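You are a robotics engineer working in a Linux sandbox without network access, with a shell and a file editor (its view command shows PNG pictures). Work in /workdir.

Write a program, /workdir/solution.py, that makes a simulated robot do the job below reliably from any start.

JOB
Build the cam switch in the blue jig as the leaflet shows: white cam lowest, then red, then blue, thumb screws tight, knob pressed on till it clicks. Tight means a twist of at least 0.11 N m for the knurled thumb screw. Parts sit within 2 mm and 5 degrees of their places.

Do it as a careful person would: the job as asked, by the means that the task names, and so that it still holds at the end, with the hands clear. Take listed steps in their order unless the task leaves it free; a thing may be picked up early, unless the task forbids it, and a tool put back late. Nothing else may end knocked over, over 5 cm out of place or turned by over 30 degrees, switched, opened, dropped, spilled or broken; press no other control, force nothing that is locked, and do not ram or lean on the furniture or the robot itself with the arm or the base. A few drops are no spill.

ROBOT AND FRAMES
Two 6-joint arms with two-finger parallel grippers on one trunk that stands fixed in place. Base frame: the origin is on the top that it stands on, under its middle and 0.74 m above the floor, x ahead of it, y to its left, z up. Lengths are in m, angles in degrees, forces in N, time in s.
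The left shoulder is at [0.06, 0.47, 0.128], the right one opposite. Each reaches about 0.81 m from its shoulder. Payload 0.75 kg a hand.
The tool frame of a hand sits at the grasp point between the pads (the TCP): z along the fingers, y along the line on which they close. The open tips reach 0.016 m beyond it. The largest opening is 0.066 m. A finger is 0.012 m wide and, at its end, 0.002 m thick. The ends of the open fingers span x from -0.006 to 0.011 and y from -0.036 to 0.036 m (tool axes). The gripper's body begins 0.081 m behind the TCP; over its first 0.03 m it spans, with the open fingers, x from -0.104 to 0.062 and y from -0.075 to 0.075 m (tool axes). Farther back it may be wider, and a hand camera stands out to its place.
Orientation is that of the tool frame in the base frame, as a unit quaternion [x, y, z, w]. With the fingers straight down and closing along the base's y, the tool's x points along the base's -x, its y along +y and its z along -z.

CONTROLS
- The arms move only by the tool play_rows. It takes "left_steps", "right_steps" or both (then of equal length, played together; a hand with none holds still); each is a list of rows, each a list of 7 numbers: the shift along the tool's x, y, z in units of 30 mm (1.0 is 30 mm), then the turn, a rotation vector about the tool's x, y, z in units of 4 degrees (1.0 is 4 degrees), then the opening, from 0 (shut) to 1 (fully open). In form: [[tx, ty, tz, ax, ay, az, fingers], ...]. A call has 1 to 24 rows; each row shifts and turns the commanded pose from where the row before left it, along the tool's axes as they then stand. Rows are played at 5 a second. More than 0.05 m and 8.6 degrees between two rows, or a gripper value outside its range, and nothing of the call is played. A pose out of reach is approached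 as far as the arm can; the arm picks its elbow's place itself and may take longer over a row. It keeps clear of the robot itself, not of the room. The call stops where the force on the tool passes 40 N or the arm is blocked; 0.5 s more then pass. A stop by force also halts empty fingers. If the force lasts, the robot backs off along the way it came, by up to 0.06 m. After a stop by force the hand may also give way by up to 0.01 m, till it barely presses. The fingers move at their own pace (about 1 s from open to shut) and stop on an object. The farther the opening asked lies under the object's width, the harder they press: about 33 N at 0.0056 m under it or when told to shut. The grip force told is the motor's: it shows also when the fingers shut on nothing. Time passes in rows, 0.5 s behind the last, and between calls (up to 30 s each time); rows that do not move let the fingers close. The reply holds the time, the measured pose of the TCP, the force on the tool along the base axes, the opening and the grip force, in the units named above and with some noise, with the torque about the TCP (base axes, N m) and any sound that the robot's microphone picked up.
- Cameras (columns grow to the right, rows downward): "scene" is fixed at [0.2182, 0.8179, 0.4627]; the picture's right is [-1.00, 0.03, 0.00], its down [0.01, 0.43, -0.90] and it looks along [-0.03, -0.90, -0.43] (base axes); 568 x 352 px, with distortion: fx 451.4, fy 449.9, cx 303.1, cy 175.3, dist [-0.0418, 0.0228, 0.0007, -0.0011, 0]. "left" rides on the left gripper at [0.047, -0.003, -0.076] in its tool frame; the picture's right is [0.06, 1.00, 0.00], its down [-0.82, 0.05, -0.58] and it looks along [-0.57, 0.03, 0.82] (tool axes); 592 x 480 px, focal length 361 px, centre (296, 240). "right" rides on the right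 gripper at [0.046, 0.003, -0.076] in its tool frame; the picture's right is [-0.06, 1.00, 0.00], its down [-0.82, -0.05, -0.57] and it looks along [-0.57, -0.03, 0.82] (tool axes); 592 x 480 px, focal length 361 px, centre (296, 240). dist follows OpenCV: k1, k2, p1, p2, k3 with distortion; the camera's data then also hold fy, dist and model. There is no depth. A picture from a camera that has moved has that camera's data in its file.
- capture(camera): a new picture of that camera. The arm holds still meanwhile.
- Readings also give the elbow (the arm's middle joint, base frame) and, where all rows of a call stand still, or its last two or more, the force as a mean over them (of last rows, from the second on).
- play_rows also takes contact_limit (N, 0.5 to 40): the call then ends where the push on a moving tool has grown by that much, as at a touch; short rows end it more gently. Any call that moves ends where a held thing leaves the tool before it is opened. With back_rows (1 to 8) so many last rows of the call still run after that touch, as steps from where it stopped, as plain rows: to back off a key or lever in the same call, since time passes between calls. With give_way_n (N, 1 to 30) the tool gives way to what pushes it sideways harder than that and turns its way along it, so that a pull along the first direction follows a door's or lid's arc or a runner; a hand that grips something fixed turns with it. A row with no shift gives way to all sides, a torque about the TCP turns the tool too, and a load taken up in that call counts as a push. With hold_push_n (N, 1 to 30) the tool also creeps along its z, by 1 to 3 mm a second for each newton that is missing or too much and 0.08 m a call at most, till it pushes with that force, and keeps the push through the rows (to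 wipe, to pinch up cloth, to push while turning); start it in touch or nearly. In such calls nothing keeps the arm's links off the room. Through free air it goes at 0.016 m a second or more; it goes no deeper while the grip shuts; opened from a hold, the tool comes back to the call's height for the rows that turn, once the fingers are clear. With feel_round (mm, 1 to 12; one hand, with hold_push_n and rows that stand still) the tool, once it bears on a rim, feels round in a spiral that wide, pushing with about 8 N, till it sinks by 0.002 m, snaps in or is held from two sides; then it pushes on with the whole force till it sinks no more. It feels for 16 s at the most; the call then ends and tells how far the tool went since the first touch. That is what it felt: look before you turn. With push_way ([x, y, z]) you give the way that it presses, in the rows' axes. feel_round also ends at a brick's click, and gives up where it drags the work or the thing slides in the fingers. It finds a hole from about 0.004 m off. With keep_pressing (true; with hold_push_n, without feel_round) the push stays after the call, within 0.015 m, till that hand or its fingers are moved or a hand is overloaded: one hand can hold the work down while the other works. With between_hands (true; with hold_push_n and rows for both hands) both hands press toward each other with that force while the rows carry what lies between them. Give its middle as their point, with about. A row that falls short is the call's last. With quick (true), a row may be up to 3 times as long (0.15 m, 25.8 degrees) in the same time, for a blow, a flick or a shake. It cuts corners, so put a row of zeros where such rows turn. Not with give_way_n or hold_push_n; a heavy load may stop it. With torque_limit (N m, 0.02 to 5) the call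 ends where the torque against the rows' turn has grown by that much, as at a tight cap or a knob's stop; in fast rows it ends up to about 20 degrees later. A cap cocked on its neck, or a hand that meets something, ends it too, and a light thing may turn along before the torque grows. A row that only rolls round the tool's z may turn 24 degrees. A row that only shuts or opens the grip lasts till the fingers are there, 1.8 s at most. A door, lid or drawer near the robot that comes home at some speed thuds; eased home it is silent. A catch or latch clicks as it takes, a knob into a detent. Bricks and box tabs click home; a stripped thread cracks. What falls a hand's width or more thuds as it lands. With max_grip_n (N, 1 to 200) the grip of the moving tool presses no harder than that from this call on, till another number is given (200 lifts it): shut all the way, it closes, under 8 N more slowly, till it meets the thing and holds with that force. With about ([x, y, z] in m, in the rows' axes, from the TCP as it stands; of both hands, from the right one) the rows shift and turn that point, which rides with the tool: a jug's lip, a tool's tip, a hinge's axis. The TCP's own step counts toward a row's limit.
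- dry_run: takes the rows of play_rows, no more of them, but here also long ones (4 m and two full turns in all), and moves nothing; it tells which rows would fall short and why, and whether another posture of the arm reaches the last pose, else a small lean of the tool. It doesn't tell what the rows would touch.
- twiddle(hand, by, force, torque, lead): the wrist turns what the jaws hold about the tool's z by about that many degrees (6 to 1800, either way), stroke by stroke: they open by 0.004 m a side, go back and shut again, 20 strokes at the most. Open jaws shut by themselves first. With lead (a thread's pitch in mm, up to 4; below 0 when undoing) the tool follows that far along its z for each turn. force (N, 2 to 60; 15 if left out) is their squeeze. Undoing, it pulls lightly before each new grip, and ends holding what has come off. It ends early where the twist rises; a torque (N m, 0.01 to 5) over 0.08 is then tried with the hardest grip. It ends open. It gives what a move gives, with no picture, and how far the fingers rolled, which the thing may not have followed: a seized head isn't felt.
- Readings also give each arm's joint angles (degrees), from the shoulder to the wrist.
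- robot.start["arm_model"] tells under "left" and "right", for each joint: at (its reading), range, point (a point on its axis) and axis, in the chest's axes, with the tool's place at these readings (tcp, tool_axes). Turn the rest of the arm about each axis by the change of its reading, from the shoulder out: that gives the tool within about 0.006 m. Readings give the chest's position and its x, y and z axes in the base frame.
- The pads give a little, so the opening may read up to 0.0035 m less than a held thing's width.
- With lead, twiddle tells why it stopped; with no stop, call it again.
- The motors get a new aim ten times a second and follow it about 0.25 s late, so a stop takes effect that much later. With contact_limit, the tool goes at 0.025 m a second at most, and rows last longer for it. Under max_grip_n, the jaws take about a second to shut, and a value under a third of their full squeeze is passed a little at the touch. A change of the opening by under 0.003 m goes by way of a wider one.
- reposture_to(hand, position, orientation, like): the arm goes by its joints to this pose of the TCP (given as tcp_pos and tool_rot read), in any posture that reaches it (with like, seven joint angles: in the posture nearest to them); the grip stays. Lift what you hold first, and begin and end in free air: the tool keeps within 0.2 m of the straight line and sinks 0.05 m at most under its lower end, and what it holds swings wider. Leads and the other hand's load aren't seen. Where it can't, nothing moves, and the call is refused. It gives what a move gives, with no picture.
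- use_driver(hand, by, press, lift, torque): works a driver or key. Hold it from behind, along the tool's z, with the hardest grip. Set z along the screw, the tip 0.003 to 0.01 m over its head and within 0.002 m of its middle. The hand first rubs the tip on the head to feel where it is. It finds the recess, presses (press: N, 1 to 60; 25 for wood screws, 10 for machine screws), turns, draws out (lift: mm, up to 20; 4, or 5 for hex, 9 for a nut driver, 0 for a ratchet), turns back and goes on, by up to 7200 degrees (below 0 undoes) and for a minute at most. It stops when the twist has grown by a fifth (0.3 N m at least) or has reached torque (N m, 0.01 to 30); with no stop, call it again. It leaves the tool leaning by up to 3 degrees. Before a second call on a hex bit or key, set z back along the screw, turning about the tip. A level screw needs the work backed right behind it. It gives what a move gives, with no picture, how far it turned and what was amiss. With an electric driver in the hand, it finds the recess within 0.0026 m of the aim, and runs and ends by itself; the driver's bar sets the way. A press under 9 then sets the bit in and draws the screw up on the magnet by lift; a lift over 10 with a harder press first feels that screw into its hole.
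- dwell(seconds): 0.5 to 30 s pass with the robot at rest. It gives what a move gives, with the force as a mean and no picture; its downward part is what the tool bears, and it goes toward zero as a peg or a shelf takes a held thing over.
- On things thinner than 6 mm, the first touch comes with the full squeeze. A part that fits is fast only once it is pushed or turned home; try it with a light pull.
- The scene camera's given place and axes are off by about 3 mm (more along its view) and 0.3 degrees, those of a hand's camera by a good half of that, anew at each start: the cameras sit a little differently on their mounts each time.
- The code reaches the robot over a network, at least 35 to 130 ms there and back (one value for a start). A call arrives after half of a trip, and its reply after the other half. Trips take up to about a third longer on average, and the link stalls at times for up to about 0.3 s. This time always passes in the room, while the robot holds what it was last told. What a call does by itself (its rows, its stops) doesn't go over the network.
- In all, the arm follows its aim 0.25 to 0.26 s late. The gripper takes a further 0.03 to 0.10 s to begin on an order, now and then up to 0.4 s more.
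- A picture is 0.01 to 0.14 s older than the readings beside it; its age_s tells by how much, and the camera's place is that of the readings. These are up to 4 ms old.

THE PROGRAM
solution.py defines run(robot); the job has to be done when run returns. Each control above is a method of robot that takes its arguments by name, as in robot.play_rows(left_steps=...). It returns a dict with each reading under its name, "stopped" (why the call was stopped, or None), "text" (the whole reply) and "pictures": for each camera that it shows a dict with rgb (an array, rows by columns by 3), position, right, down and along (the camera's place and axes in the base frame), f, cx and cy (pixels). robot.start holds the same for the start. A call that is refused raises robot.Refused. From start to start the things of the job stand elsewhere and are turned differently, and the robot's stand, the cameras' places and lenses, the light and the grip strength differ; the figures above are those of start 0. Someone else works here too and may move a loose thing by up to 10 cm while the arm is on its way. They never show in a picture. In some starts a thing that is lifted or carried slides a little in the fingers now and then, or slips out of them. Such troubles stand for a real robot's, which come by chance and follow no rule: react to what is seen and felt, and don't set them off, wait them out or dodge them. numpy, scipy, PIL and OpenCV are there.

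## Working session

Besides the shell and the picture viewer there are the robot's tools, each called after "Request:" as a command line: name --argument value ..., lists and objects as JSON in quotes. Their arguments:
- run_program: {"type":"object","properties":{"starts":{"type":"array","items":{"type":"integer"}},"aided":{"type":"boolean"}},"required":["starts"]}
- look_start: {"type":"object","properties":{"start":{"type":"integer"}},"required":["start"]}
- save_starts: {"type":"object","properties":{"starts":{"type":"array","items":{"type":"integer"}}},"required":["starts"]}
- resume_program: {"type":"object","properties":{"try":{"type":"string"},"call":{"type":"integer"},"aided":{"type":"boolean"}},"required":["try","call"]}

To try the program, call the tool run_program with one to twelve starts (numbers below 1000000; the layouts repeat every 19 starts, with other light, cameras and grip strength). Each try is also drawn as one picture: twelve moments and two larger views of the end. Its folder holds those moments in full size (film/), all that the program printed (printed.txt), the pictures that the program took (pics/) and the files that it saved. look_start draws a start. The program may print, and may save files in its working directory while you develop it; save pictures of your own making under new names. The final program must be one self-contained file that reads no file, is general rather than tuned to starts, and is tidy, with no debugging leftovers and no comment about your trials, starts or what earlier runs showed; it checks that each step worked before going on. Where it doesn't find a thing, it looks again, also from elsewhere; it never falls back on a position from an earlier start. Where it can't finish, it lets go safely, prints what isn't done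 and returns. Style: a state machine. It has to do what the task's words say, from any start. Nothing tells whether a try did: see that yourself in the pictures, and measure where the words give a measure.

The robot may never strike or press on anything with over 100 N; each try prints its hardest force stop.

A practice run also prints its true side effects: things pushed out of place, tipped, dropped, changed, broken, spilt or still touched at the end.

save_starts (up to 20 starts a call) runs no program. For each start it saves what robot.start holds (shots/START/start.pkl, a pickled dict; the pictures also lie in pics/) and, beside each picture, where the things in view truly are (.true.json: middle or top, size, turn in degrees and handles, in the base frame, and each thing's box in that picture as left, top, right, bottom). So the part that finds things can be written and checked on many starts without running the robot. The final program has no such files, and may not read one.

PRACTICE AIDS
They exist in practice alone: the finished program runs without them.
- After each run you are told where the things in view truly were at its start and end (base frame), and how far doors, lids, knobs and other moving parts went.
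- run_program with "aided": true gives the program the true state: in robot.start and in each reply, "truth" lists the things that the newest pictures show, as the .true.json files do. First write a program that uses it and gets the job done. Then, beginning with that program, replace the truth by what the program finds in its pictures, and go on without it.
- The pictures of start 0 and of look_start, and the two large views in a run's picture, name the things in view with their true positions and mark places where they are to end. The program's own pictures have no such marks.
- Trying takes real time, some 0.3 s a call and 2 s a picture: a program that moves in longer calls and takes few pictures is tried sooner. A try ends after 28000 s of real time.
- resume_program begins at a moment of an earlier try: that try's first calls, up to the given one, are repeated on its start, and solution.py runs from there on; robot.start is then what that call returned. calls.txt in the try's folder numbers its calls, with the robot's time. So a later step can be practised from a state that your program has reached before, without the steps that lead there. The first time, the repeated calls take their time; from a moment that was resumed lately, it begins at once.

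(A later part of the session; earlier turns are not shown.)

```bash
cd /workdir && cat src/arm.py src/room.py
```

```text
# ---------------------------------------------------------------- moving an arm

FULL_OPENING, TIP = 66.0, 17.0


class Link:
    """The robot, with its latest readings."""

    def __init__(self, robot):
        self.robot, self.reading, self.sounds = robot, robot.start, ''

    def call(self, name, **arguments):
        reply = getattr(self.robot, name)(**arguments)
        if 'left_tcp_pos' in reply:
            self.reading = reply
        self.sounds += str(reply.get('heard') or '')
        return reply


class Arm:
    """One arm, steered by its joints so that their friction can be allowed for."""
    SAG = np.radians([0, 0.55, 0.25, 0, 0, 0])
    STICK = np.radians([0.2, 0.6, 0.35, 0.2, 0.25, 0.25])

    def __init__(self, link, hand):
        self.link, self.hand, self.side = link, hand, 1 if hand == 'left' else -1
        self.model = ArmModel(self.side)
        self.lags = np.array([self.SAG - self.STICK, self.SAG + self.STICK])
        self.aim, self.sure_of_aim, self.grip = self.told_tool(), False, FULL_OPENING
        self.mount = self.measure_mount(Picture(link.reading['pictures'][hand]))

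    def reading(self, name):
        return self.link.reading[f'{self.hand}_{name}']

    def told_tool(self):
        return pose(1000 * np.array(self.reading('tcp_pos')), Rotation.from_quat(self.reading('tool_rot')).as_matrix())

    def opening(self):
        return 1000 * self.reading('gripper_width')

    def joints(self):
        """The joint readings, sharpened by the finer reading of the tool's pose."""
        signs = np.array([-self.side, 1, 1, -self.side, 1, -self.side])
        joints = np.radians(self.reading('joint angles'))[[0, 1, 3, 4, 5, 6]] * signs
        told = self.told_tool()
        tool, points, axes = links(self.model.shoulder, joints)
        rows = np.vstack([np.cross(axes, tool[:3, 3] - points).T / 0.06, axes.T / 8e-4, np.eye(6) / 7e-4])
        misses = np.r_[(told - tool)[:3, 3] / 0.06, vector_of(told[:3, :3] @ tool[:3, :3].T) / 8e-4, np.zeros(6)]
        return joints + np.linalg.lstsq(rows, misses, rcond=None)[0]

    def tool(self):
        return self.model.tool(self.joints())

    def measure_mount(self, picture):
        """The camera's pose in the tool's frame, from where the fingers show in its picture."""
        fingers, guess = [(Fingers(self.opening()), np.eye(4))], inverse(picture.told) @ self.told_tool()
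        start = slide(picture, fingers, guess, 20)[1]
        fit = fit_edges(picture, fingers, guess, np.array([1.2, 1.2, 2.2, 0.002, 0.002, 0.002]), (), (12, 8, 4, 2), start)
        note('mount', self.hand, fit.score, gap(guess, fit.place))  #dev
        return inverse(fit.place if fit.score > 0.6 else guess)

    def look(self):
        data = self.link.call('capture', camera=self.hand)['pictures'][self.hand]
        view = View(data, self.model, self.joints(), self.mount, self.opening())
        note_view(self, view)  #dev
        return view

    def regain_aim(self):
        """Makes the commanded pose known again, after a call that moved it by itself."""
        self.aim = self.told_tool()
        try:
            self.link.call('reposture_to', hand=self.hand, position=self.reading('tcp_pos'), orientation=self.reading('tool_rot'))
            self.sure_of_aim = True
        except self.link.robot.Refused:
            self.sure_of_aim = False

    def rows(self, aims):
        rows, last = [], self.aim
        for aim in aims:
            step = gap(last, aim)
            rows.append(np.r_[step[:3] / 30, np.degrees(step[3:]) / 4, self.grip / FULL_OPENING].round(7).tolist())
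            last = aim
        return rows

    def aims(self, commands, pace):
        """Commanded poses through these joint angles, at most pace mm apart."""
        aims, last = [], self.aim
        for command in commands:
            aim = links(self.model.shoulder, command)[0]
            step = gap(last, aim)
            count = int(max(np.linalg.norm(step[:3]) / pace, np.degrees(np.linalg.norm(step[3:])) / 8.3)) + 1
            aims += [nudged(last, step * k / count) for k in range(1, count)] + [aim]
            last = aim
        return aims

    def play(self, aims, **options):
        """Plays commanded poses; tells whether they were all reached."""
        for first in range(0, len(aims), 24):
            part = aims[first:first + 24]
            reply = self.link.call('play_rows', **{f'{self.hand}_steps': self.rows(part)}, **options)
            self.aim = part[-1]
            if reply['stopped'] or any('reach' in key for key in reply):
                note('stopped', reply['stopped'], [reply[key] for key in reply if 'reach' in key])  #dev
                self.aim, self.sure_of_aim = self.told_tool(), False
                return False
        return True

    def command_for(self, joints, way):
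        """The command that leaves each joint at its angle, when it comes from that way or stands still."""
        return joints - np.where(way > 0, self.lags[0], np.where(way < 0, self.lags[1], self.lags.mean(0)))

    def follow(self, path, pace=40, rest=0):
        """Runs through joint angles in free air, and notes how far the joints trailed."""
        commands, ways, last = [], np.zeros(6), self.joints()
        for joints in path:
            moved = np.abs(joints - last) > self.STICK / 3
            ways, last = np.where(moved, np.sign(joints - last), ways), np.where(moved, joints, last)
            commands.append(self.command_for(joints, ways))
        before = self.joints()
        aims = self.aims(commands, pace)
        if not self.play(aims + aims[-1:] * rest):
            return False
        joints = self.joints()
        note('lag', self.hand, before, path[-1], commands[-1], joints, ways)  #dev
        for k in np.flatnonzero((ways != 0) & (np.abs(joints - before) > 2 * self.STICK) & self.sure_of_aim):
            lag = self.lags[int(ways[k] < 0)]
            lag[k] += 0.2 * np.clip(joints[k] - commands[-1][k] - lag[k], -self.STICK[k], self.STICK[k])
        band = np.maximum(self.lags[1] - self.lags[0], self.STICK)
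        self.lags = self.lags.mean(0) + np.outer((-0.5, 0.5), band)
        return True

    def line(self, goal, spacing=15):
        """Joint angles along the straight line to a pose, or None where it leaves the arm's reach."""
        start = self.tool()
        step = gap(start, goal)
        count = int(np.linalg.norm(step[:3]) / spacing) + 1
        path = [self.model.joints(nudged(start, step * k / count)) for k in range(1, count + 1)]
        return None if any(joints is None for joints in path) else path

    def move(self, goal, pace=20, rest=0):
        path = self.line(goal, pace - 3)
        return path is not None and self.follow(path, pace, rest)

    def allows(self, path):
        """Asks the robot whether it would follow these joint angles without meeting itself."""
        some = path[:-2:len(path) // 22 + 1] + path[-2:]
        rows = self.rows([links(self.model.shoulder, joints - self.lags.mean(0))[0] for joints in some])
        try:
            return 'fall short' not in self.link.call('dry_run', **{f'{self.hand}_steps': rows})['text']
        except self.link.robot.Refused:
            return False

    def set_grip(self, opening, **options):
        self.grip = min(opening, FULL_OPENING)
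        return self.play([self.aim], **options)

    def roll(self, angle, pace, **options):
        """Turns the last joint alone to an angle, by at most pace degrees a row."""
        turn = angle - joints_for(self.model.shoulder, self.aim)[5]
        count = int(np.degrees(abs(turn)) / pace) + 1
        return self.play([nudged(self.aim, [0, 0, 0, 0, 0, turn * k / count]) for k in range(1, count + 1)], **options)

    def free_roll(self):
        """The angles between which the last joint may turn where the hand stands."""
        joints, ends = self.joints(), []
        for way in (-1, 1):
            turn = 0.0
            while abs(turn) < 2.1 and abs(joints[5] + turn + 0.25 * way) < 2.85 and self.allows(
                    [joints + np.eye(6)[5] * (turn + 0.35 * way)]):
                turn += 0.25 * way
            ends.append(joints[5] + turn)
        return ends

    def lowered(self, joints, height, held=np.eye(4)):
        """The joint angles with the shoulder alone turned till the held thing is at this height."""
        joints = joints.copy()
        for _ in range(3):
            tool, points, axes = self.model.links(joints)
            point = (tool @ held)[:3, 3]
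            joints[1] += (height - point[2]) / np.cross(axes[1], point - points[1])[2]
        return joints

    def poise(self, goal, held, height):
        """Takes the held thing to this height over its goal, on the arc that the shoulder sweeps."""
        joints = self.model.joints(goal @ inverse(held))
        return joints is not None and self.move(self.model.tool(self.lowered(joints, goal[2, 3] + height, held)), 10, 1)

    def miss(self, goal, held):
        """How the held thing would lie off its goal if the shoulder lowered it there, and how joints change that."""
        tool, points, axes = self.model.links(self.lowered(self.joints(), goal[2, 3], held))
        thing = tool @ held
        miss = np.r_[(goal - thing)[:3, 3], vector_of(goal[:3, :3] @ thing[:3, :3].T)]
        return miss, np.vstack([np.cross(axes, thing[:3, 3] - points).T, axes.T])

    def settle(self, goal, held=np.eye(4), over=0.0, within=0.5, turn=0.5, lean=0.8, tries=8):
        """Brings the held thing, at least so far over its goal, onto the arc that the shoulder lowers it on."""
        pushed = np.zeros(6)
        for attempt in range(tries + 1):
            miss, jacobian = self.miss(goal, held)
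            level = (self.tool() @ held)[2, 3]
            note('settle', self.hand, attempt, miss, level - goal[2, 3])  #dev
            off, leaning = np.linalg.norm(miss[:2]), np.degrees(np.linalg.norm(miss[3:5]))
            if level < goal[2, 3] + over:
                level = goal[2, 3] + over + 3
            elif off < within and np.degrees(abs(miss[5])) < turn and leaning < 1.3 * lean:
                return True
            if attempt == tries:
                return False
            change = np.zeros(6)
            change[[1, 3, 4, 5]] = np.linalg.solve(jacobian[np.ix_([0, 1, 2, 5], [1, 3, 4, 5])], miss[[0, 1, 2, 5]])
            if np.degrees(np.linalg.norm((miss - jacobian @ change)[3:5])) > lean:
                change = np.linalg.solve(jacobian, miss)
            needed = np.abs(change) * np.linalg.norm(jacobian[:3], axis=0) > 0.55 * within
            needed[1], needed[5] = False, np.degrees(abs(change[5])) > 0.7 * turn
            joints, ways = self.joints(), np.sign(change) * needed
            target = self.lowered(joints + change * needed, level, held)
            target[1], ways[1] = (target[1], np.sign(target[1] - joints[1])) if abs(target[1] - joints[1]) > 0.004 else (joints[1], 0)
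            extra = (np.maximum(pushed * ways, 0) + 0.0008) * ways
            command = self.command_for(target, ways) + extra
            if not self.play(self.aims([command], 10)):
                return False
            note('step', self.hand, joints, target, command, self.joints(), ways)  #dev
            left = target - self.joints()
            stuck = left * ways > 0.5 * np.abs(target - joints)
            pushed = np.clip(extra + 0.25 * left, -0.012, 0.012) * stuck

    def sink(self, start, height, held=np.eye(4), arc=6, pace=4):
        """Lowers the held thing from these angles to a height: by the shoulder for arc mm, then straight down."""
        level = (self.model.tool(start) @ held)[2, 3]
        bent = self.lowered(start, max(height, level - arc), held)
        tool = self.model.tool(bent)
        joints = self.model.joints(pose((0, 0, height - (tool @ held)[2, 3])) @ tool)
        ways = np.sign(joints - bent) * (np.abs(joints - bent) > self.STICK / 2)
        ways[1] = 1
        commands = [self.command_for(joints, ways)]
        if (self.tool() @ held)[2, 3] > level - arc + 2 > height + 2:
            commands.insert(0, self.command_for(bent, np.eye(6)[1]))
        done = self.play(self.aims(commands, pace))
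        note('sink', self.hand, height, (self.tool() @ held)[:3, 3], self.reading('wrist_force'))  #dev
        return done

# ---------------------------------------------------------------- room for the hand

Grip = namedtuple('Grip', 'heading width tips leeway skew cost')
Hold = namedtuple('Hold', 'cost width taking keeping')
TANG = [Grip(0, 7, 16.5, 4, 13, 0), Grip(90, 12, 16.5, 3, 0, 6)]
GRIPS = {
    'foot': [Grip(0, 58, 9, 10, 0, 0), Grip(90, 58, 9.5, 10, 0, 4)],
    'deck': [Grip(0, 58, 6, 10, 0, 0), Grip(90, 58, 6, 10, 0, 4)],
    'housing': [Grip(0, 58, 4, 10, 0, 0), Grip(90, 58, 4, 10, 0, 4)],
    'plate': [Grip(0, 58, 2.5, 10, 0, 0), Grip(90, 58, 2.5, 10, 0, 4)],
    'bridge': [Grip(0, 24, 6, 3.5, 0, 0), Grip(90, 10, 6, 9, 28, 4)],
    'white cam': TANG, 'red cam': TANG, 'blue cam': TANG,
    'star wheel': [Grip(0, 7, 31, 4, 13, 0), Grip(90, 12, 31, 3, 0, 6)],
    'dial ring': [Grip(heading, 41, 2.5, 0, 0, 0) for heading in range(0, 180, 15)],
    'knob': [Grip(90, 12.4, 14.5, 9, 25, 0), Grip(0, 40, 14.5, 0, 0, 8)],
    'screw': [Grip(heading, 15.6, 90, 0, 0, 0) for heading in range(0, 180, 30)],
}
ROUND = ('white cam', 'red cam', 'blue cam', 'star wheel', 'dial ring', 'screw')
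PAD_MIDDLE = 3.0


@lru_cache(maxsize=64)
def hand_points(opening):
    """Points on the outside of the fingers, the gripper's body and its cameras, in the tool's frame."""
    points, levels = [], (-60, -35, TIP)
    for z in np.linspace(TIP, -60, 20):
        x0, x1, y0, y1 = (np.interp(z, levels, ends) for ends in ((-30, -20, -3), (28, 20, 9), (4, 4, 0), (22, 21, 2)))
        points += [(x, s * (opening / 2 + y), z) for x in np.linspace(x0, x1, 4) for y in (y0, y1) for s in SIDES]
    for x0, x1, half, z in ((-33, 30, 75, -80), (35, 62, 10, -72), (-108, -55, 25, -81), (-115, -55, 25, -135)):
        points += [(x, y, z) for x in np.arange(x0, x1 + 1, 7) for y in np.linspace(-half, half, half // 4 + 1)]
    return np.array(points)


def holding_at(point, heading, tilt):
    """The tool's pose with the ends of its pads at a point."""
    return nudged(hanging(point, np.radians(heading)), [0, 0, 0, 0, np.radians(tilt), 0]) @ pose((-PAD_MIDDLE, 0, 4 - TIP))


def pad_height(tips, tilt):
    """How high the pads' ends are when the fingertips reach down to this height."""
    return tips + 4 * np.cos(np.radians(tilt)) + max(0.0, 6 * abs(np.sin(np.radians(tilt))) - 1.2)


def holds_for(name):
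    """Ways to hold a part; a skew one turns the part square as the fingers shut."""
    for grip, flip, tilt in product(GRIPS[name], (0, 180), (0, 15, -15, 30, -30, -45)):
        if abs(tilt) > 30 and name in LARGE:
            continue
        heading = grip.heading + flip
        ways = [(0, 0, 0)] + [(side * grip.leeway, 0, 8) for side in SIDES if grip.leeway]
        ways += [(0, side * grip.skew * share, 8 + 10 * share) for side in SIDES for share in (0.5, 1) if grip.skew * share > 10]
        for offset, skew, cost in ways:
            point = carry(upright((0, 0, 0), np.radians(heading)), (-offset, 0, pad_height(grip.tips, tilt)))
            yield Hold(grip.cost + cost + abs(tilt) / 2, grip.width,
                       holding_at(point, heading + skew, tilt), holding_at(point, heading, tilt))


class Obstacle:
    """An upright box, with rounded corners, from the table up."""

    def __init__(self, place, half, top, corner=0.0):
        self.back, self.half, self.top, self.corner = inverse(levelled(place)), np.array(half), top, corner

    def beside(self, points):
        out = np.abs(carry(self.back, points)[:, :2]) - self.half + self.corner
        return np.linalg.norm(np.maximum(out, 0), axis=1) + np.minimum(out.max(1), 0) - self.corner

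    def distance(self, points):
        side, over = self.beside(points), points[:, 2] - self.top
        return float((np.hypot(np.maximum(side, 0), np.maximum(over, 0)) + np.minimum(np.maximum(side, over), 0)).min())

    def rise(self, points, margin):
        """How far the points must be raised to pass over it."""
        return float(np.max(self.top + margin - points[self.beside(points) < margin, 2], initial=-1e3))


def obstacles_of(name, place):
    shape = SHAPES[name]
    if name == 'holder':
        return [Obstacle(place, shape.high[:2], 2.5, 3), Obstacle(place, (40.1, 17.9), 45, 4)]
    if name == 'screw':
        return [Obstacle(place @ pose((0, 0, 94)), (8, 8), place[2, 3] + 102, 8)]
    if name in ROUND:
        radius = shape.high[:2].max()
        return [Obstacle(place, (radius, radius), place[2, 3] + shape.high[2], radius)]
    return [Obstacle(place, shape.high[:2], place[2, 3] + shape.high[2], 5 if name == 'jig' else 2)]


class Ground:
    """Where the pictures showed bare table; whatever covers the rest, such as the leaflet, is given room."""
    CELL, CORNER = 5.0, np.array([-350.0, -700.0])

    def __init__(self):
        self.grid = np.stack(np.meshgrid(np.arange(200), np.arange(280)), -1) * self.CELL + self.CORNER
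        self.green, self.covered = np.zeros((2, 280, 200), bool)
        self.depth = np.zeros((280, 200), np.float32)

    def add(self, view, taken):
        seen = carry(inverse(view.camera()), np.dstack([self.grid, np.zeros((280, 200))]))
        pixels = view.project(seen)
        shown = view.shows(pixels) & (seen[..., 2] > 20)
        table, known = (view.sample(mask.astype(np.uint8), pixels) > 0 for mask in (view.colours['table'], taken))
        self.green |= shown & table
        self.covered |= shown & ~table & ~known
        strange = cv2.morphologyEx((self.covered & ~self.green).astype(np.uint8), cv2.MORPH_OPEN, np.ones((7, 7)))
        self.depth = cv2.distanceTransform(cv2.dilate(strange, np.ones((5, 5))), cv2.DIST_L2, 3) * self.CELL

    def is_bare(self, point):
        column, row = np.round((point[:2] - self.CORNER) / self.CELL).astype(int)
        return self.green[row - 8:row + 9, column - 8:column + 9].mean() > 0.95

    def intrusion(self, points):
        """How far points reach over covered table, allowing for a stand that leans back."""
        cells = np.clip(np.round((points[:, :2] - self.CORNER) / self.CELL).astype(int), 0, (199, 279))
        return max(0.0, float((self.depth[cells[:, 1], cells[:, 0]] - 0.25 * points[:, 2]).max()))


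BODY = [Obstacle(pose((x, y, 0)), (radius, radius), top, radius) for x, y, radius, top in (
    (0, 0, 52, 50), (0, 0, 33, 100), (-12, 0, 24, 150), (-30, 0, 24, 200), (-47, 0, 24, 250), (-70, 0, 30, 400),
    (60, 470, 70, 200), (60, -470, 70, 200))]
TABLE = Obstacle(np.eye(4), (2000, 2000), 0)
OPEN_HAND = hand_points(FULL_OPENING)


def clearance(points, obstacles):
    return min(obstacle.distance(points) for obstacle in obstacles)


def routes(arm, goal, points, obstacles):
    """Ever wider ways, as joint angles, that take the hand round the mast and over the obstacles to a pose."""
    start, first, last = arm.tool(), arm.joints(), arm.model.joints(goal)
    if last is None:
        return
    way = (goal - start)[:3, 3]
    count = int(max(np.linalg.norm(way) / 23, abs(last[5] - first[5]) / 0.13)) + 2
    shares = np.linspace(0, 1, count + 1)
    turns = [arm.model.tool(first + (last - first) * share)[:3, :3] for share in shares]
    spokes = [complex(*(end[:2, 3] - arm.model.shoulder[:2])) for end in (start, goal)]
    swing = (abs(spokes[0]) + (abs(spokes[1]) - abs(spokes[0])) * shares) * np.exp(
        1j * (np.angle(spokes[0]) + np.angle(spokes[1] / spokes[0]) * shares))
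    track = np.c_[swing.real, swing.imag, start[2, 3] + way[2] * shares] + arm.model.shoulder * (1, 1, 0)
    middle = track[count // 2] * (1, 1, 0)
    outward = unit(unit(middle) + unit(X * 300 - middle) * (middle[0] < 150))
    wanted = min([22] + [clearance(carry(end, OPEN_HAND), BODY) - 3 for end in (start, goal)])
    for bulge in (0, 20, 45, 75, 110, 150, 200):
        poses = [pose(point + outward * bulge * np.sin(np.pi * share), turn) for share, point, turn in zip(shares, track, turns)]
        if bulge < 150 and min(clearance(carry(place, OPEN_HAND), BODY) for place in poses) < wanted:
            continue
        heights = np.array([place[2, 3] + max(obstacle.rise(carry(place, points), 16) for obstacle in obstacles + [TABLE])
                            for place in poses])
        heights = np.maximum(heights, min(start[2, 3], goal[2, 3]))
        heights[[0, -1]] = np.maximum(heights[[0, -1]], (start[2, 3], goal[2, 3]))
        apart = np.linalg.norm([[(a - b)[:2, 3] for a in poses] for b in poses], axis=2)
        heights = (heights - 0.8 * np.maximum(apart - 30, 0)).max(1)
        for place, height in zip(poses, heights):
            place[2, 3] = height
        corner = poses[:1] * 2 * int(heights[0] > start[2, 3] + 8)
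        path = [arm.model.joints(place) for place in corner + poses[1:] + poses[-1:] * int(heights[-1] > goal[2, 3] + 8)]
        yield [joints for joints in path if joints is not None] + [last]
```

```bash
cd /workdir && cat src/track.py src/find.py src/bench.py
```

```text
# ---------------------------------------------------------------- pictures

MARGIN = 80


class Picture:
    """One camera picture; poses given to it are in the camera's frame."""

    def __init__(self, data):
        self.rgb = np.ascontiguousarray(data['rgb'][..., :3])
        self.tone = cv2.GaussianBlur(self.rgb.astype(np.float32), (0, 0), 0.5)
        self.focal = float(data['f'])
        self.centre = np.array([data['cx'], data['cy']], float) - 0.5
        self.size = np.array(self.rgb.shape[1::-1])
        axes = np.array([data['right'], data['down'], data['along']], float).T
        self.told = pose(1000 * np.array(data['position'], float), Rotation.from_matrix(axes).as_matrix())
        self.free = np.ones(self.rgb.shape[:2], bool)

    def project(self, points):
        return self.centre + self.focal * points[..., :2] / np.maximum(points[..., 2:], 1.0)

    def rays(self, pixels):
        flat = (np.asarray(pixels, float) - self.centre) / self.focal
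        return np.concatenate([flat, np.ones(flat.shape[:-1] + (1,))], -1)

    def shows(self, pixels, border=3):
        inside = ((pixels >= border) & (pixels < self.size - border - 1)).all(-1)
        index = np.clip(np.round(pixels), 0, self.size - 1).astype(int)
        return inside & self.free[index[..., 1], index[..., 0]]

    def sample(self, image, pixels):
        grid = np.ascontiguousarray(pixels.reshape(len(pixels), -1, 2), np.float32)
        values = cv2.remap(image, grid, None, cv2.INTER_LINEAR, borderMode=cv2.BORDER_REPLICATE)
        return values.reshape(pixels.shape[:-1] + image.shape[2:])

    def crossings(self, pixels, normals, reach):
        """Offsets and strengths of the changes of colour along each normal."""
        steps = np.arange(-reach - 1.5, reach + 1.6, 0.5)
        sideways = normals[:, ::-1] * (-1, 1)
        grid = (pixels[:, None, None] + steps[:, None, None] * normals[:, None, None]
                + np.array([-1.2, 0, 1.2])[:, None] * sideways[:, None, None])
        profile = self.sample(self.tone, grid).mean(2)
        slope = np.sqrt(((profile[:, 3:] - profile[:, :-3]) ** 2).mean(2)) / 1.5
        left, middle, right = slope[:, :-2], slope[:, 1:-1], slope[:, 2:]
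        gain = 8 / np.sqrt(profile[:, 2:-3].mean(2) + 8)
        peak = (middle >= left) & (middle > right) & (middle * gain > 1.5)
        offsets = steps[1:-4] + 0.75 + 0.25 * (left - right) / np.minimum(left - 2 * middle + right, -1e-6) * peak
        strengths = np.where(peak, middle * gain, 0.0)
        best = np.argsort(-strengths, 1)[:, :4]
        return np.take_along_axis(offsets, best, 1), np.take_along_axis(strengths, best, 1)


def visible_edges(picture, members, place, blockers=()):
    """Points, tangents and weights of the edges in view of a group of (shape, pose in the group)."""
    found = []
    placed = [(shape, place @ own) for shape, own in members]
    for (shape, own), (_, seen) in zip(members, placed):
        index = shape.facing(inverse(seen)[:3, 3])
        points = carry(seen, shape.points[index])
        keep = picture.shows(picture.project(points)) & (points[:, 2] > 10)
        index, points = index[keep], points[keep]
        for other, there in placed + list(blockers):
            if there is not seen and len(index):
                back = inverse(there)
                keep = ~other.hides(carry(back, points), back[:3, 3])
                index, points = index[keep], points[keep]
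        found.append(np.c_[carry(own, shape.points[index]), shape.tangents[index] @ own[:3, :3].T,
                           shape.weights[index]])
    found = np.vstack(found)
    return found[:, :3], found[:, 3:6], found[:, 6]


def edge_normals(picture, place, points, tangents):
    pixels = picture.project(carry(place, points))
    along = picture.project(carry(place, points + 0.1 * tangents)) - pixels
    return pixels, unit(along)[:, ::-1] * (-1, 1)


def edge_jacobian(picture, place, points, normals):
    """How far each edge point moves along its normal for a nudge of the pose."""
    seen = carry(place, points)
    depth = seen[:, 2:]
    pull = np.c_[normals, -(normals * seen[:, :2]).sum(1, keepdims=True) / depth] * picture.focal / depth
    pull = pull @ place[:3, :3]
    return np.c_[pull, np.cross(points, pull)]


class Fit:
    """A pose found in a picture, how sure it is, and the share of the expected edges that were there."""

    def __init__(self, place, information, score, count):
        self.place, self.information, self.score, self.count = place, information, score, count


def fit_edges(picture, members, guess, spread, blockers=(), reaches=(8, 4, 2), start=None):
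    """Moves a guessed pose till the group's edges lie on the picture's; spread is how far it may be off."""
    prior = np.diag(1 / np.square(spread)) if np.ndim(spread) == 1 else spread
    place, information, score = guess if start is None else start, prior, 0.0
    for stage, reach in enumerate(reaches):
        if stage in (0, len(reaches) - 1):
            points, tangents, weights = visible_edges(picture, members, place, blockers)
        if len(points) < 8:
            return Fit(place, prior, 0.0, 0)
        pixels, normals = edge_normals(picture, place, points, tangents)
        offsets, strengths = picture.crossings(pixels, normals, reach)
        clear = strengths / (strengths + 6)
        for width in np.geomspace(reach / 1.5, max(0.5, reach / 4), 5):
            moved = ((picture.project(carry(place, points)) - pixels) * normals).sum(1)
            misses = offsets - moved[:, None]
            liking = clear * np.exp(-0.5 * (misses / width) ** 2)
            total = liking.sum(1)
            miss = (liking * misses).sum(1) / (total + 1e-9)
            trust = weights * total / (total + 0.15) / max(1.0, width) ** 2
            jacobian = edge_jacobian(picture, place, points, normals)
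            information = jacobian.T @ (jacobian * trust[:, None]) + prior
            place = nudged(place, np.linalg.solve(information, jacobian.T @ (trust * miss) - prior @ gap(guess, place)))
        hit = (np.minimum(1, strengths / 5) * np.exp(-0.5 * (misses / 0.8) ** 2)).max(1)
        score = float(hit @ weights / weights.sum())
    return Fit(place, information, score, float(weights.sum()))


def best_of(fits):
    return max(fits, key=lambda fit: fit.score)


def polished(picture, members, guess, spread, fit, blockers=()):
    """Tries to better a fit from poses tipped a little each way."""
    for _ in range(3):
        better = best_of(fit_edges(picture, members, guess, spread, blockers, (8, 4, 2), nudged(fit.place, [0, 0, 0, a, b, 0]))
                         for a, b in ((0, 0), (0.06, 0), (-0.06, 0), (0, 0.06), (0, -0.06)))
        if better.score < fit.score + 0.01:
            break
        fit = better
    return fit


def slopes_of(picture):
    """For eight directions, how sharply the colour changes along it, near each pixel."""
    if not hasattr(picture, 'slopes'):
        dx = cv2.Sobel(picture.tone, cv2.CV_32F, 1, 0, scale=1 / 8)
        dy = cv2.Sobel(picture.tone, cv2.CV_32F, 0, 1, scale=1 / 8)
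        xx, xy, yy = (dx * dx).mean(2), (dx * dy).mean(2), (dy * dy).mean(2)
        size, direction = np.sqrt(xx + yy), 0.5 * np.arctan2(2 * xy, xx - yy)
        size = np.clip((size * 8 / np.sqrt(picture.tone.mean(2) + 8) - 1) / 5, 0, 1) * picture.free
        picture.sharp = size
        layers = [np.square(np.square(np.square(np.cos(direction - k * np.pi / 8)))) * size for k in range(8)]
        layers = [cv2.GaussianBlur(cv2.dilate(layer.astype(np.float32), np.ones((3, 3))), (0, 0), 0.8) for layer in layers]
        picture.slopes = np.pad(layers, ((0, 0), (MARGIN, MARGIN), (MARGIN, MARGIN)))
    return picture.slopes


def slide(picture, members, place, radius, blockers=()):
    """The best shift of a group's edges across the picture: its score and the pose turned about the camera."""
    points, tangents, weights = visible_edges(picture, members, place, blockers)
    if len(points) < 8:
        return 0.0, place
    some = slice(None, None, max(1, len(points) // 150))
    pixels, normals = edge_normals(picture, place, points[some], tangents[some])
    bins = np.round(np.arctan2(normals[:, 1], normals[:, 0]) * 8 / np.pi).astype(int) % 8
    slopes, radius = slopes_of(picture), min(radius, MARGIN)
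    votes = np.zeros((2 * radius + 1, 2 * radius + 1), np.float32)
    for (u, v), k, weight in zip(np.round(pixels).astype(int) + MARGIN - radius, bins, weights[some]):
        votes += weight * slopes[k, v:v + 2 * radius + 1, u:u + 2 * radius + 1]
    shift = np.array(np.unravel_index(votes.argmax(), votes.shape))[::-1] - radius
    before, after = unit(picture.rays([pixels.mean(0), pixels.mean(0) + shift]))
    return votes.max() / weights[some].sum(), pose(rotation=rotation_of(np.cross(before, after))) @ place

# ---------------------------------------------------------------- finding things on the table

Kind = namedtuple('Kind', 'count colour radius height period')
KINDS = {
    'jig': Kind(1, 'blue', 45, 16, 360),
    'holder': Kind(1, 'dark', 32, 25, 180),
    'deck': Kind(3, 'grey', 32, 14, 180),
    'plate': Kind(1, 'grey', 32, 8, 180),
    'foot': Kind(1, 'dark', 34, 14, 360),
    'housing': Kind(1, 'dark', 32, 12, 180),
    'dial ring': Kind(1, 'yellow', 21, 7, 180),
    'knob': Kind(1, 'red', 17, 16, 180),
    'star wheel': Kind(1, 'brass', 14, 8, 180),
    'red cam': Kind(1, 'red', 13, 11, 180),
    'blue cam': Kind(1, 'blue', 13, 11, 180),
    'white cam': Kind(1, 'pale', 13, 11, 180),
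    'bridge': Kind(6, 'coppered', 11, 9, 180),
}
LARGE = [name for name, kind in KINDS.items() if kind.radius > 30]
LOOSE = np.array([9, 9, 9, 0.06, 0.06, 0.1])
LYING = np.array([6, 6, 2, 0.012, 0.012, 0.15])


class View(Picture):
    """A hand camera's picture, with the arm's state when it was taken."""

    def __init__(self, data, model, joints, mount, opening):
        super().__init__(data)
        self.model, self.joints, self.mount = model, joints, mount
        Fingers(opening).mask(self, inverse(mount))
        self.colours = self.sort_colours()

    def camera(self):
        return self.model.tool(self.joints) @ self.mount

    def place(self, in_world):
        return inverse(self.camera()) @ in_world

    def faces(self, in_world):
        """Whether a place is near enough and within the picture."""
        point = self.place(in_world)[:3, 3]
        return 20 < point[2] < 420 and bool(self.shows(self.project(point)))

    def sort_colours(self):
        """Masks of the parts' colours, measured against the table's green."""
        level = np.log(cv2.GaussianBlur(self.tone, (0, 0), 0.8) + 5)
        tint = np.dstack([level[..., 0] - level[..., 1], level[..., 2] - level[..., 1], level[..., 1]])
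        green = self.free & (np.hypot(tint[..., 0] + 0.18, tint[..., 1] + 0.12) < 0.11)
        table = np.median(tint[green], 0) if green.sum() > 3000 else (-0.17, -0.12, 4.9)
        red, blue, light = np.moveaxis(tint - table, 2, 0)
        solid = np.hypot(red, blue) > 0.1
        neutral = solid & (np.hypot(red - 0.17, blue - 0.13) < 0.14)
        colours = {'table': ~solid, 'red': (red > 0.6) & (blue > -0.15), 'blue': (blue > 0.27) & (red < 0.1),
                   'yellow': (blue < -0.5) & (red < 0.5), 'brass': (blue < -0.15) & (red < 0.45),
                   'grey': neutral & (light > -0.4), 'pale': neutral & (light > -0.9), 'dark': neutral & (light < 0.1),
                   'copper': (red > 0.3) & (blue < 0.05), 'glare': (light > 0.25) | ((light > 0.1) & (blue < 0))}
        colours['coppered'] = solid & ~colours['blue'] & (red < 0.95) & (colours['copper'] | (np.abs(light) > 0.3))
        return colours

    def silhouette(self, shape, place, grown=0):
        covered = np.zeros(self.free.shape, np.uint8)
        points = carry(place, shape.points)
        if points[:, 2].min() > 5:
            hull = cv2.convexHull(np.round(self.project(points)).astype(np.int32))
            cv2.fillConvexPoly(covered, hull, 1)
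            if grown:
                cv2.polylines(covered, [hull], True, 1, 2 * grown)
        return covered > 0


def seeds_of(view, kind, taken):
    """Places on the table where a patch of a part's colour and size stands out."""
    camera, cell = view.camera(), 2.0
    corner = camera[:2, 3] + 110 * unit(camera[:2, 2]) - 300
    grid = np.stack(np.meshgrid(np.arange(300), np.arange(300)), -1) * cell + corner
    seen = carry(inverse(camera), np.dstack([grid, np.full((300, 300), kind.height)]))
    pixels = view.project(seen)
    valid = (view.shows(pixels) & (seen[..., 2] > 20)).astype(np.float32)
    patch = view.sample((view.colours[kind.colour] & ~taken).astype(np.float32), pixels) * valid
    inner, outer = (cv2.GaussianBlur(patch, (0, 0), k * kind.radius / cell) for k in (0.55, 1.1))
    table = view.sample(view.colours['table'].astype(np.float32), pixels) * valid
    green, shown = (cv2.GaussianBlur(layer, (0, 0), 1.4 * kind.radius / cell) for layer in (table, valid))
    contrast = (inner - outer) * (seen[..., 2] < 420) * (green > 0.4 * shown)
    peaks = (contrast > 0.1) & (contrast == cv2.dilate(contrast, np.ones((kind.radius,) * 2)))
    return grid[peaks][np.argsort(-contrast[peaks])]


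def best_fit(view, name, guesses, radius, spread, blockers=()):
    """Fits a part from the most promising of some guessed poses."""
    members = [(SHAPES[name], np.eye(4))]
    depth = max(guesses[0][2, 3], 50)
    tries = sorted((slide(view, members, guess, int(radius * view.focal / depth) + 2, blockers) + (guess,)
                    for guess in guesses), key=lambda tried: -tried[0])
    fit, guess = max(((fit_edges(view, members, guess, spread, blockers, (6, 3, 2), start), guess)
                      for _, start, guess in tries[:3]), key=lambda tried: tried[0].score)
    return polished(view, members, guess, spread, fit, blockers) if name in LARGE and 0.5 < fit.score < 0.8 else fit


def merit(view, name, fit, taken):
    """How surely a fit is that part: by its edges, its colour, the table round it and how much of it shows."""
    shape, kind = SHAPES[name], KINDS[name]
    facing = shape.facing(inverse(fit.place)[:3, 3])
    inside = view.silhouette(shape, fit.place) & view.free
    around = view.silhouette(shape, fit.place, 7) & ~view.silhouette(shape, fit.place, 2) & view.free & ~taken
    if fit.score < 0.6 or fit.count < 0.65 * shape.weights[facing].sum() or inside.sum() < 60 or around.sum() < 30:
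        return 0.0
    table = view.colours['table']
    if (view.colours[kind.colour] & ~taken)[inside].mean() < 0.3 or table[inside].mean() > 0.5 or table[around].mean() < 0.45:
        return 0.0
    return (fit.score - 0.5) * fit.count


def search(view, names, spread, taken, blockers=(), known=()):
    """Every part of these names in a view, as (name, fit, merit); marks the pixels that they take."""
    found = []
    for name in names:
        kind = KINDS[name]
        turns = np.radians(np.arange(0, kind.period, 10 if kind.radius > 20 else 15))
        groups = [[view.place(upright((*seed, 0), turn)) for turn in turns]
                  for seed in seeds_of(view, kind, taken)[:kind.count + 5]]
        groups += [[view.place(place)] for other, place in known if other == name and view.faces(place)]
        for guesses in groups:
            fit = best_fit(view, name, guesses, 0.5 * kind.radius, spread, blockers)
            found.append((merit(view, name, fit, taken), name, fit))
    kept = []
    for score, name, fit in sorted(found, key=lambda entry: -entry[0]):
        body = view.silhouette(SHAPES[name], fit.place)
        if score and taken[body].mean() < 0.4:
            taken |= body
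            kept.append((name, fit, score))
    return kept

# ---------------------------------------------------------------- what is known of the workbench

Step = namedtuple('Step', 'name seat mouth')
STEPS = [Step('foot', (0, 0, 16), 6)]
for base, cam_name in ((34, 'white cam'), (52, 'red cam'), (70, 'blue cam')):
    STEPS += [Step('deck', (0, 0, base), 10.3), Step('bridge', (21, 0, base + 3.2), 14.8),
              Step('bridge', (-21, 0, base + 3.2), 14.8), Step(cam_name, (0, 0, base + 3), 15)]
STEPS += [Step('housing', (0, 0, 88), 10.3), Step('star wheel', (0, 0, 91), 11), Step('plate', (0, 0, 102), 28.3),
          Step('screw', (21, 21, 25), 86), Step('screw', (-21, -21, 25), 86),
          Step('dial ring', (0, 0, 111), 19.3), Step('knob', (0, 0, 120.2), 10)]
HALF_TURN = upright((0, 0, 0), np.pi)


class Thing:
    """A loose part: its pose, and how much the pictures speak for each name."""

    def __init__(self, name, place):
        self.name, self.pose, self.votes, self.misses = name, place, {}, 0

    def vote(self, name, place, weight):
        self.votes[name] = self.votes.get(name, 0) + weight
        self.name = max(self.votes, key=self.votes.get)
        if name == self.name:
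            self.pose, self.misses = place, 0


def key_evidence(view, name, place):
    """How much better the cut corner shows where this pose has it than at the other end."""
    members, sides = [(SHAPES[name], np.eye(4))], []
    for turned in (place, place @ HALF_TURN):
        points, tangents, _ = visible_edges(view, members, turned)
        apart = np.linalg.norm(points[:, None] * (-1, -1, 1) - SHAPES[name].points, axis=2).min(1, initial=9) > 1.2
        if apart.any():
            offsets, strengths = view.crossings(*edge_normals(view, turned, points[apart], tangents[apart]), 3)
            sides.append(((np.minimum(1, strengths / 5) * np.exp(-0.5 * (offsets / 1.2) ** 2)).max(1) - 0.5).sum())
        else:
            sides.append(0.0)
    note('keyed', name, np.array(sides) / 100)  #dev
    return sides[0] - sides[1]


def keyed(view, name, fit):
    """Turns a fit by half a turn if its cut corner shows at the other end."""
    if key_evidence(view, name, fit.place) >= 0:
        return fit
    return fit_edges(view, [(SHAPES[name], np.eye(4))], fit.place @ HALF_TURN, LOOSE, (), (3, 2))


class Bench:
    """The jig with what is built in it, and the loose parts round it."""

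    def __init__(self, models):
        self.calibration, self.ground = Calibration(models), Ground()
        self.things, self.built = [], []

    @property
    def jig(self):
        return self.calibration.jig

    def members(self):
        return [(SHAPES['jig'], np.eye(4))] + [(SHAPES[name], place) for name, place in self.built]

    def wanted(self, name):
        return sum(step.name == name for step in STEPS[len(self.built):])

    def named(self, name):
        """The likeliest things of a name, no more than are still loose."""
        found = [thing for thing in self.things if thing.name == name and thing.misses < 2]
        return sorted(found, key=lambda thing: -thing.votes[name])[:self.wanted(name) or 1]

    def lacks(self, name):
        return len(self.named(name)) < self.wanted(name)

    def expect(self, name, place):
        """Notes a thing that should be at a place."""
        self.things.append(Thing(name, place))
        self.things[-1].vote(name, place, 1)

    def obstacles(self, without=None):
        placed = [(thing.name, thing.pose) for thing in self.things if thing is not without]
        if self.jig is not None:
            placed += [('jig', self.jig)] + [(name, self.jig @ place) for name, place in self.built]
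        return [obstacle for name, place in placed for obstacle in obstacles_of(name, place)]

    def find_jig(self, views):
        """Finds the jig in any of these views, and lets those that agree with the best one teach the arms."""
        found = [(merit, view, keyed(view, 'jig', fit)) for view in views
                 for _, fit, merit in search(view, ['jig'], LOOSE, np.zeros_like(view.free))]
        for _, view, fit in sorted(found, key=lambda entry: -entry[0]):
            off = np.zeros(6) if self.jig is None else gap(self.jig, view.camera() @ fit.place)
            if np.linalg.norm(off[:3]) < 50 and np.linalg.norm(off[3:]) < 0.25:
                self.calibration.learn(view, fit, True)
        self.calibration.solve(4)

    def find_empty_jig(self, view):
        """Looks for the jig where it should be, allowing for an arm that is not yet known well."""
        guesses = [view.place(self.jig @ upright((0, 0, 0), turn)) for turn in np.radians([0, 3, -3, 6, -6])]
        fit = best_fit(view, 'jig', guesses, 35, LOOSE)
        note_fit(view, 'stack', self.members(), fit, (), gap(guesses[0], fit.place))  #dev
        if fit.score < 0.72 or fit.count < 700:
            return False
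        self.calibration.learn(view, fit, True)
        self.calibration.solve(4)
        return True

    def find_stack(self, view, blockers=()):
        """The fit of the jig and the parts in it; a good one also teaches the arm."""
        members, guess, spread = self.members(), view.place(self.jig), np.array([3, 3, 2, 0.012, 0.012, 0.02])
        fit = fit_edges(view, members, guess, spread, blockers, (5, 3, 2))
        for radius in (5, 20):
            start = slide(view, members, guess, int(radius * view.focal / np.linalg.norm(guess[:3, 3])), blockers)[1]
            other = fit_edges(view, members, guess, spread * (1 if radius == 5 else 3), blockers, (6, 3, 2), start)
            fit = other if other.score > fit.score + 0.004 * radius and other.count > 10 * radius else fit
            if fit.score > 0.55:
                break
        note_fit(view, 'stack', members, fit, blockers, gap(guess, fit.place))  #dev
        if fit.score > 0.5 and fit.count > 120:
            self.calibration.learn(view, fit, True)
            self.calibration.solve(1)
        return fit

    def find_top(self, view, stack, blockers):
        """The jig's pose as the front plate has it: the layers under it have some play."""
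        members = self.members()
        top = [(SHAPES[name], place) for name, place in self.built if name in ('star wheel', 'plate', 'dial ring')]
        blockers = list(blockers) + [(shape, stack.place @ place) for shape, place in members if shape is SHAPES['screw']]
        fit = best_of(fit_edges(view, top, stack.place, np.array([1.5, 1.5, 0.3, 0.002, 0.002, 0.04]), blockers, (6, 3, 2),
                                stack.place @ upright((0, 0, 0), turn)) for turn in (0, 0.04, -0.04))
        note_fit(view, 'top', top, fit, blockers, gap(stack.place, fit.place))  #dev
        return fit if fit.score > 0.5 and fit.count > 60 else stack

    def take_in(self, view, spread=LYING):
        """Brings the list of loose things up to date with a view; returns those it showed, with their fits."""
        blockers = [(shape, view.place(self.jig @ place)) for shape, place in self.members()]
        blockers += [(SHAPES['screw'], view.place(thing.pose)) for thing in self.things if thing.name == 'screw']
        taken = np.zeros_like(view.free)
        for shape, place in blockers:
            taken |= view.silhouette(shape, place, 3)
        known = [(thing.name, thing.pose) for thing in self.things]
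        found = search(view, [name for name in LARGE if name != 'jig'], spread, taken, blockers, known)
        for name, fit, _ in found:
            self.calibration.learn(view, fit)
        self.calibration.solve(1)
        blockers += [(SHAPES[name], fit.place) for name, fit, _ in found]
        found += search(view, [name for name in KINDS if name not in LARGE], LYING, taken, blockers, known)
        shown = {}
        for name, fit, merit in found:
            fit = keyed(view, name, fit) if name == 'foot' else fit
            note_fit(view, name, [(SHAPES[name], np.eye(4))], fit, blockers[:0], merit)  #dev
            place = view.camera() @ fit.place
            near = [thing for thing in self.things if thing.name != 'screw' and thing not in shown
                    and np.linalg.norm((thing.pose - place)[:2, 3]) < 16]
            if not near:
                self.things.append(Thing(name, place))
            thing = near[0] if near else self.things[-1]
            thing.vote(name, levelled(place), merit)
            if thing.name == name:
                shown[thing] = fit
        self.things = [thing for thing in self.things if thing in shown or not self.is_gone(view, thing)]
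        self.ground.add(view, taken)
        return shown

    @staticmethod
    def is_gone(view, thing):
        """Whether a view shows bare table where a thing was."""
        place = view.place(thing.pose)
        body = view.silhouette(SHAPES[thing.name], place, 3)
        if thing.name == 'screw' or body.sum() < 150 or not view.shows(view.project(carry(place, SHAPES[thing.name].points))).all():
            return False
        return view.colours['table'][body].mean() > 0.93

    def add_screws(self):
        """Both screws stand in the holder, which is bolted down."""
        for holder, side in product(self.named('holder'), SIDES):
            self.expect('screw', holder.pose @ pose((24 * side, 0, 3)))
```

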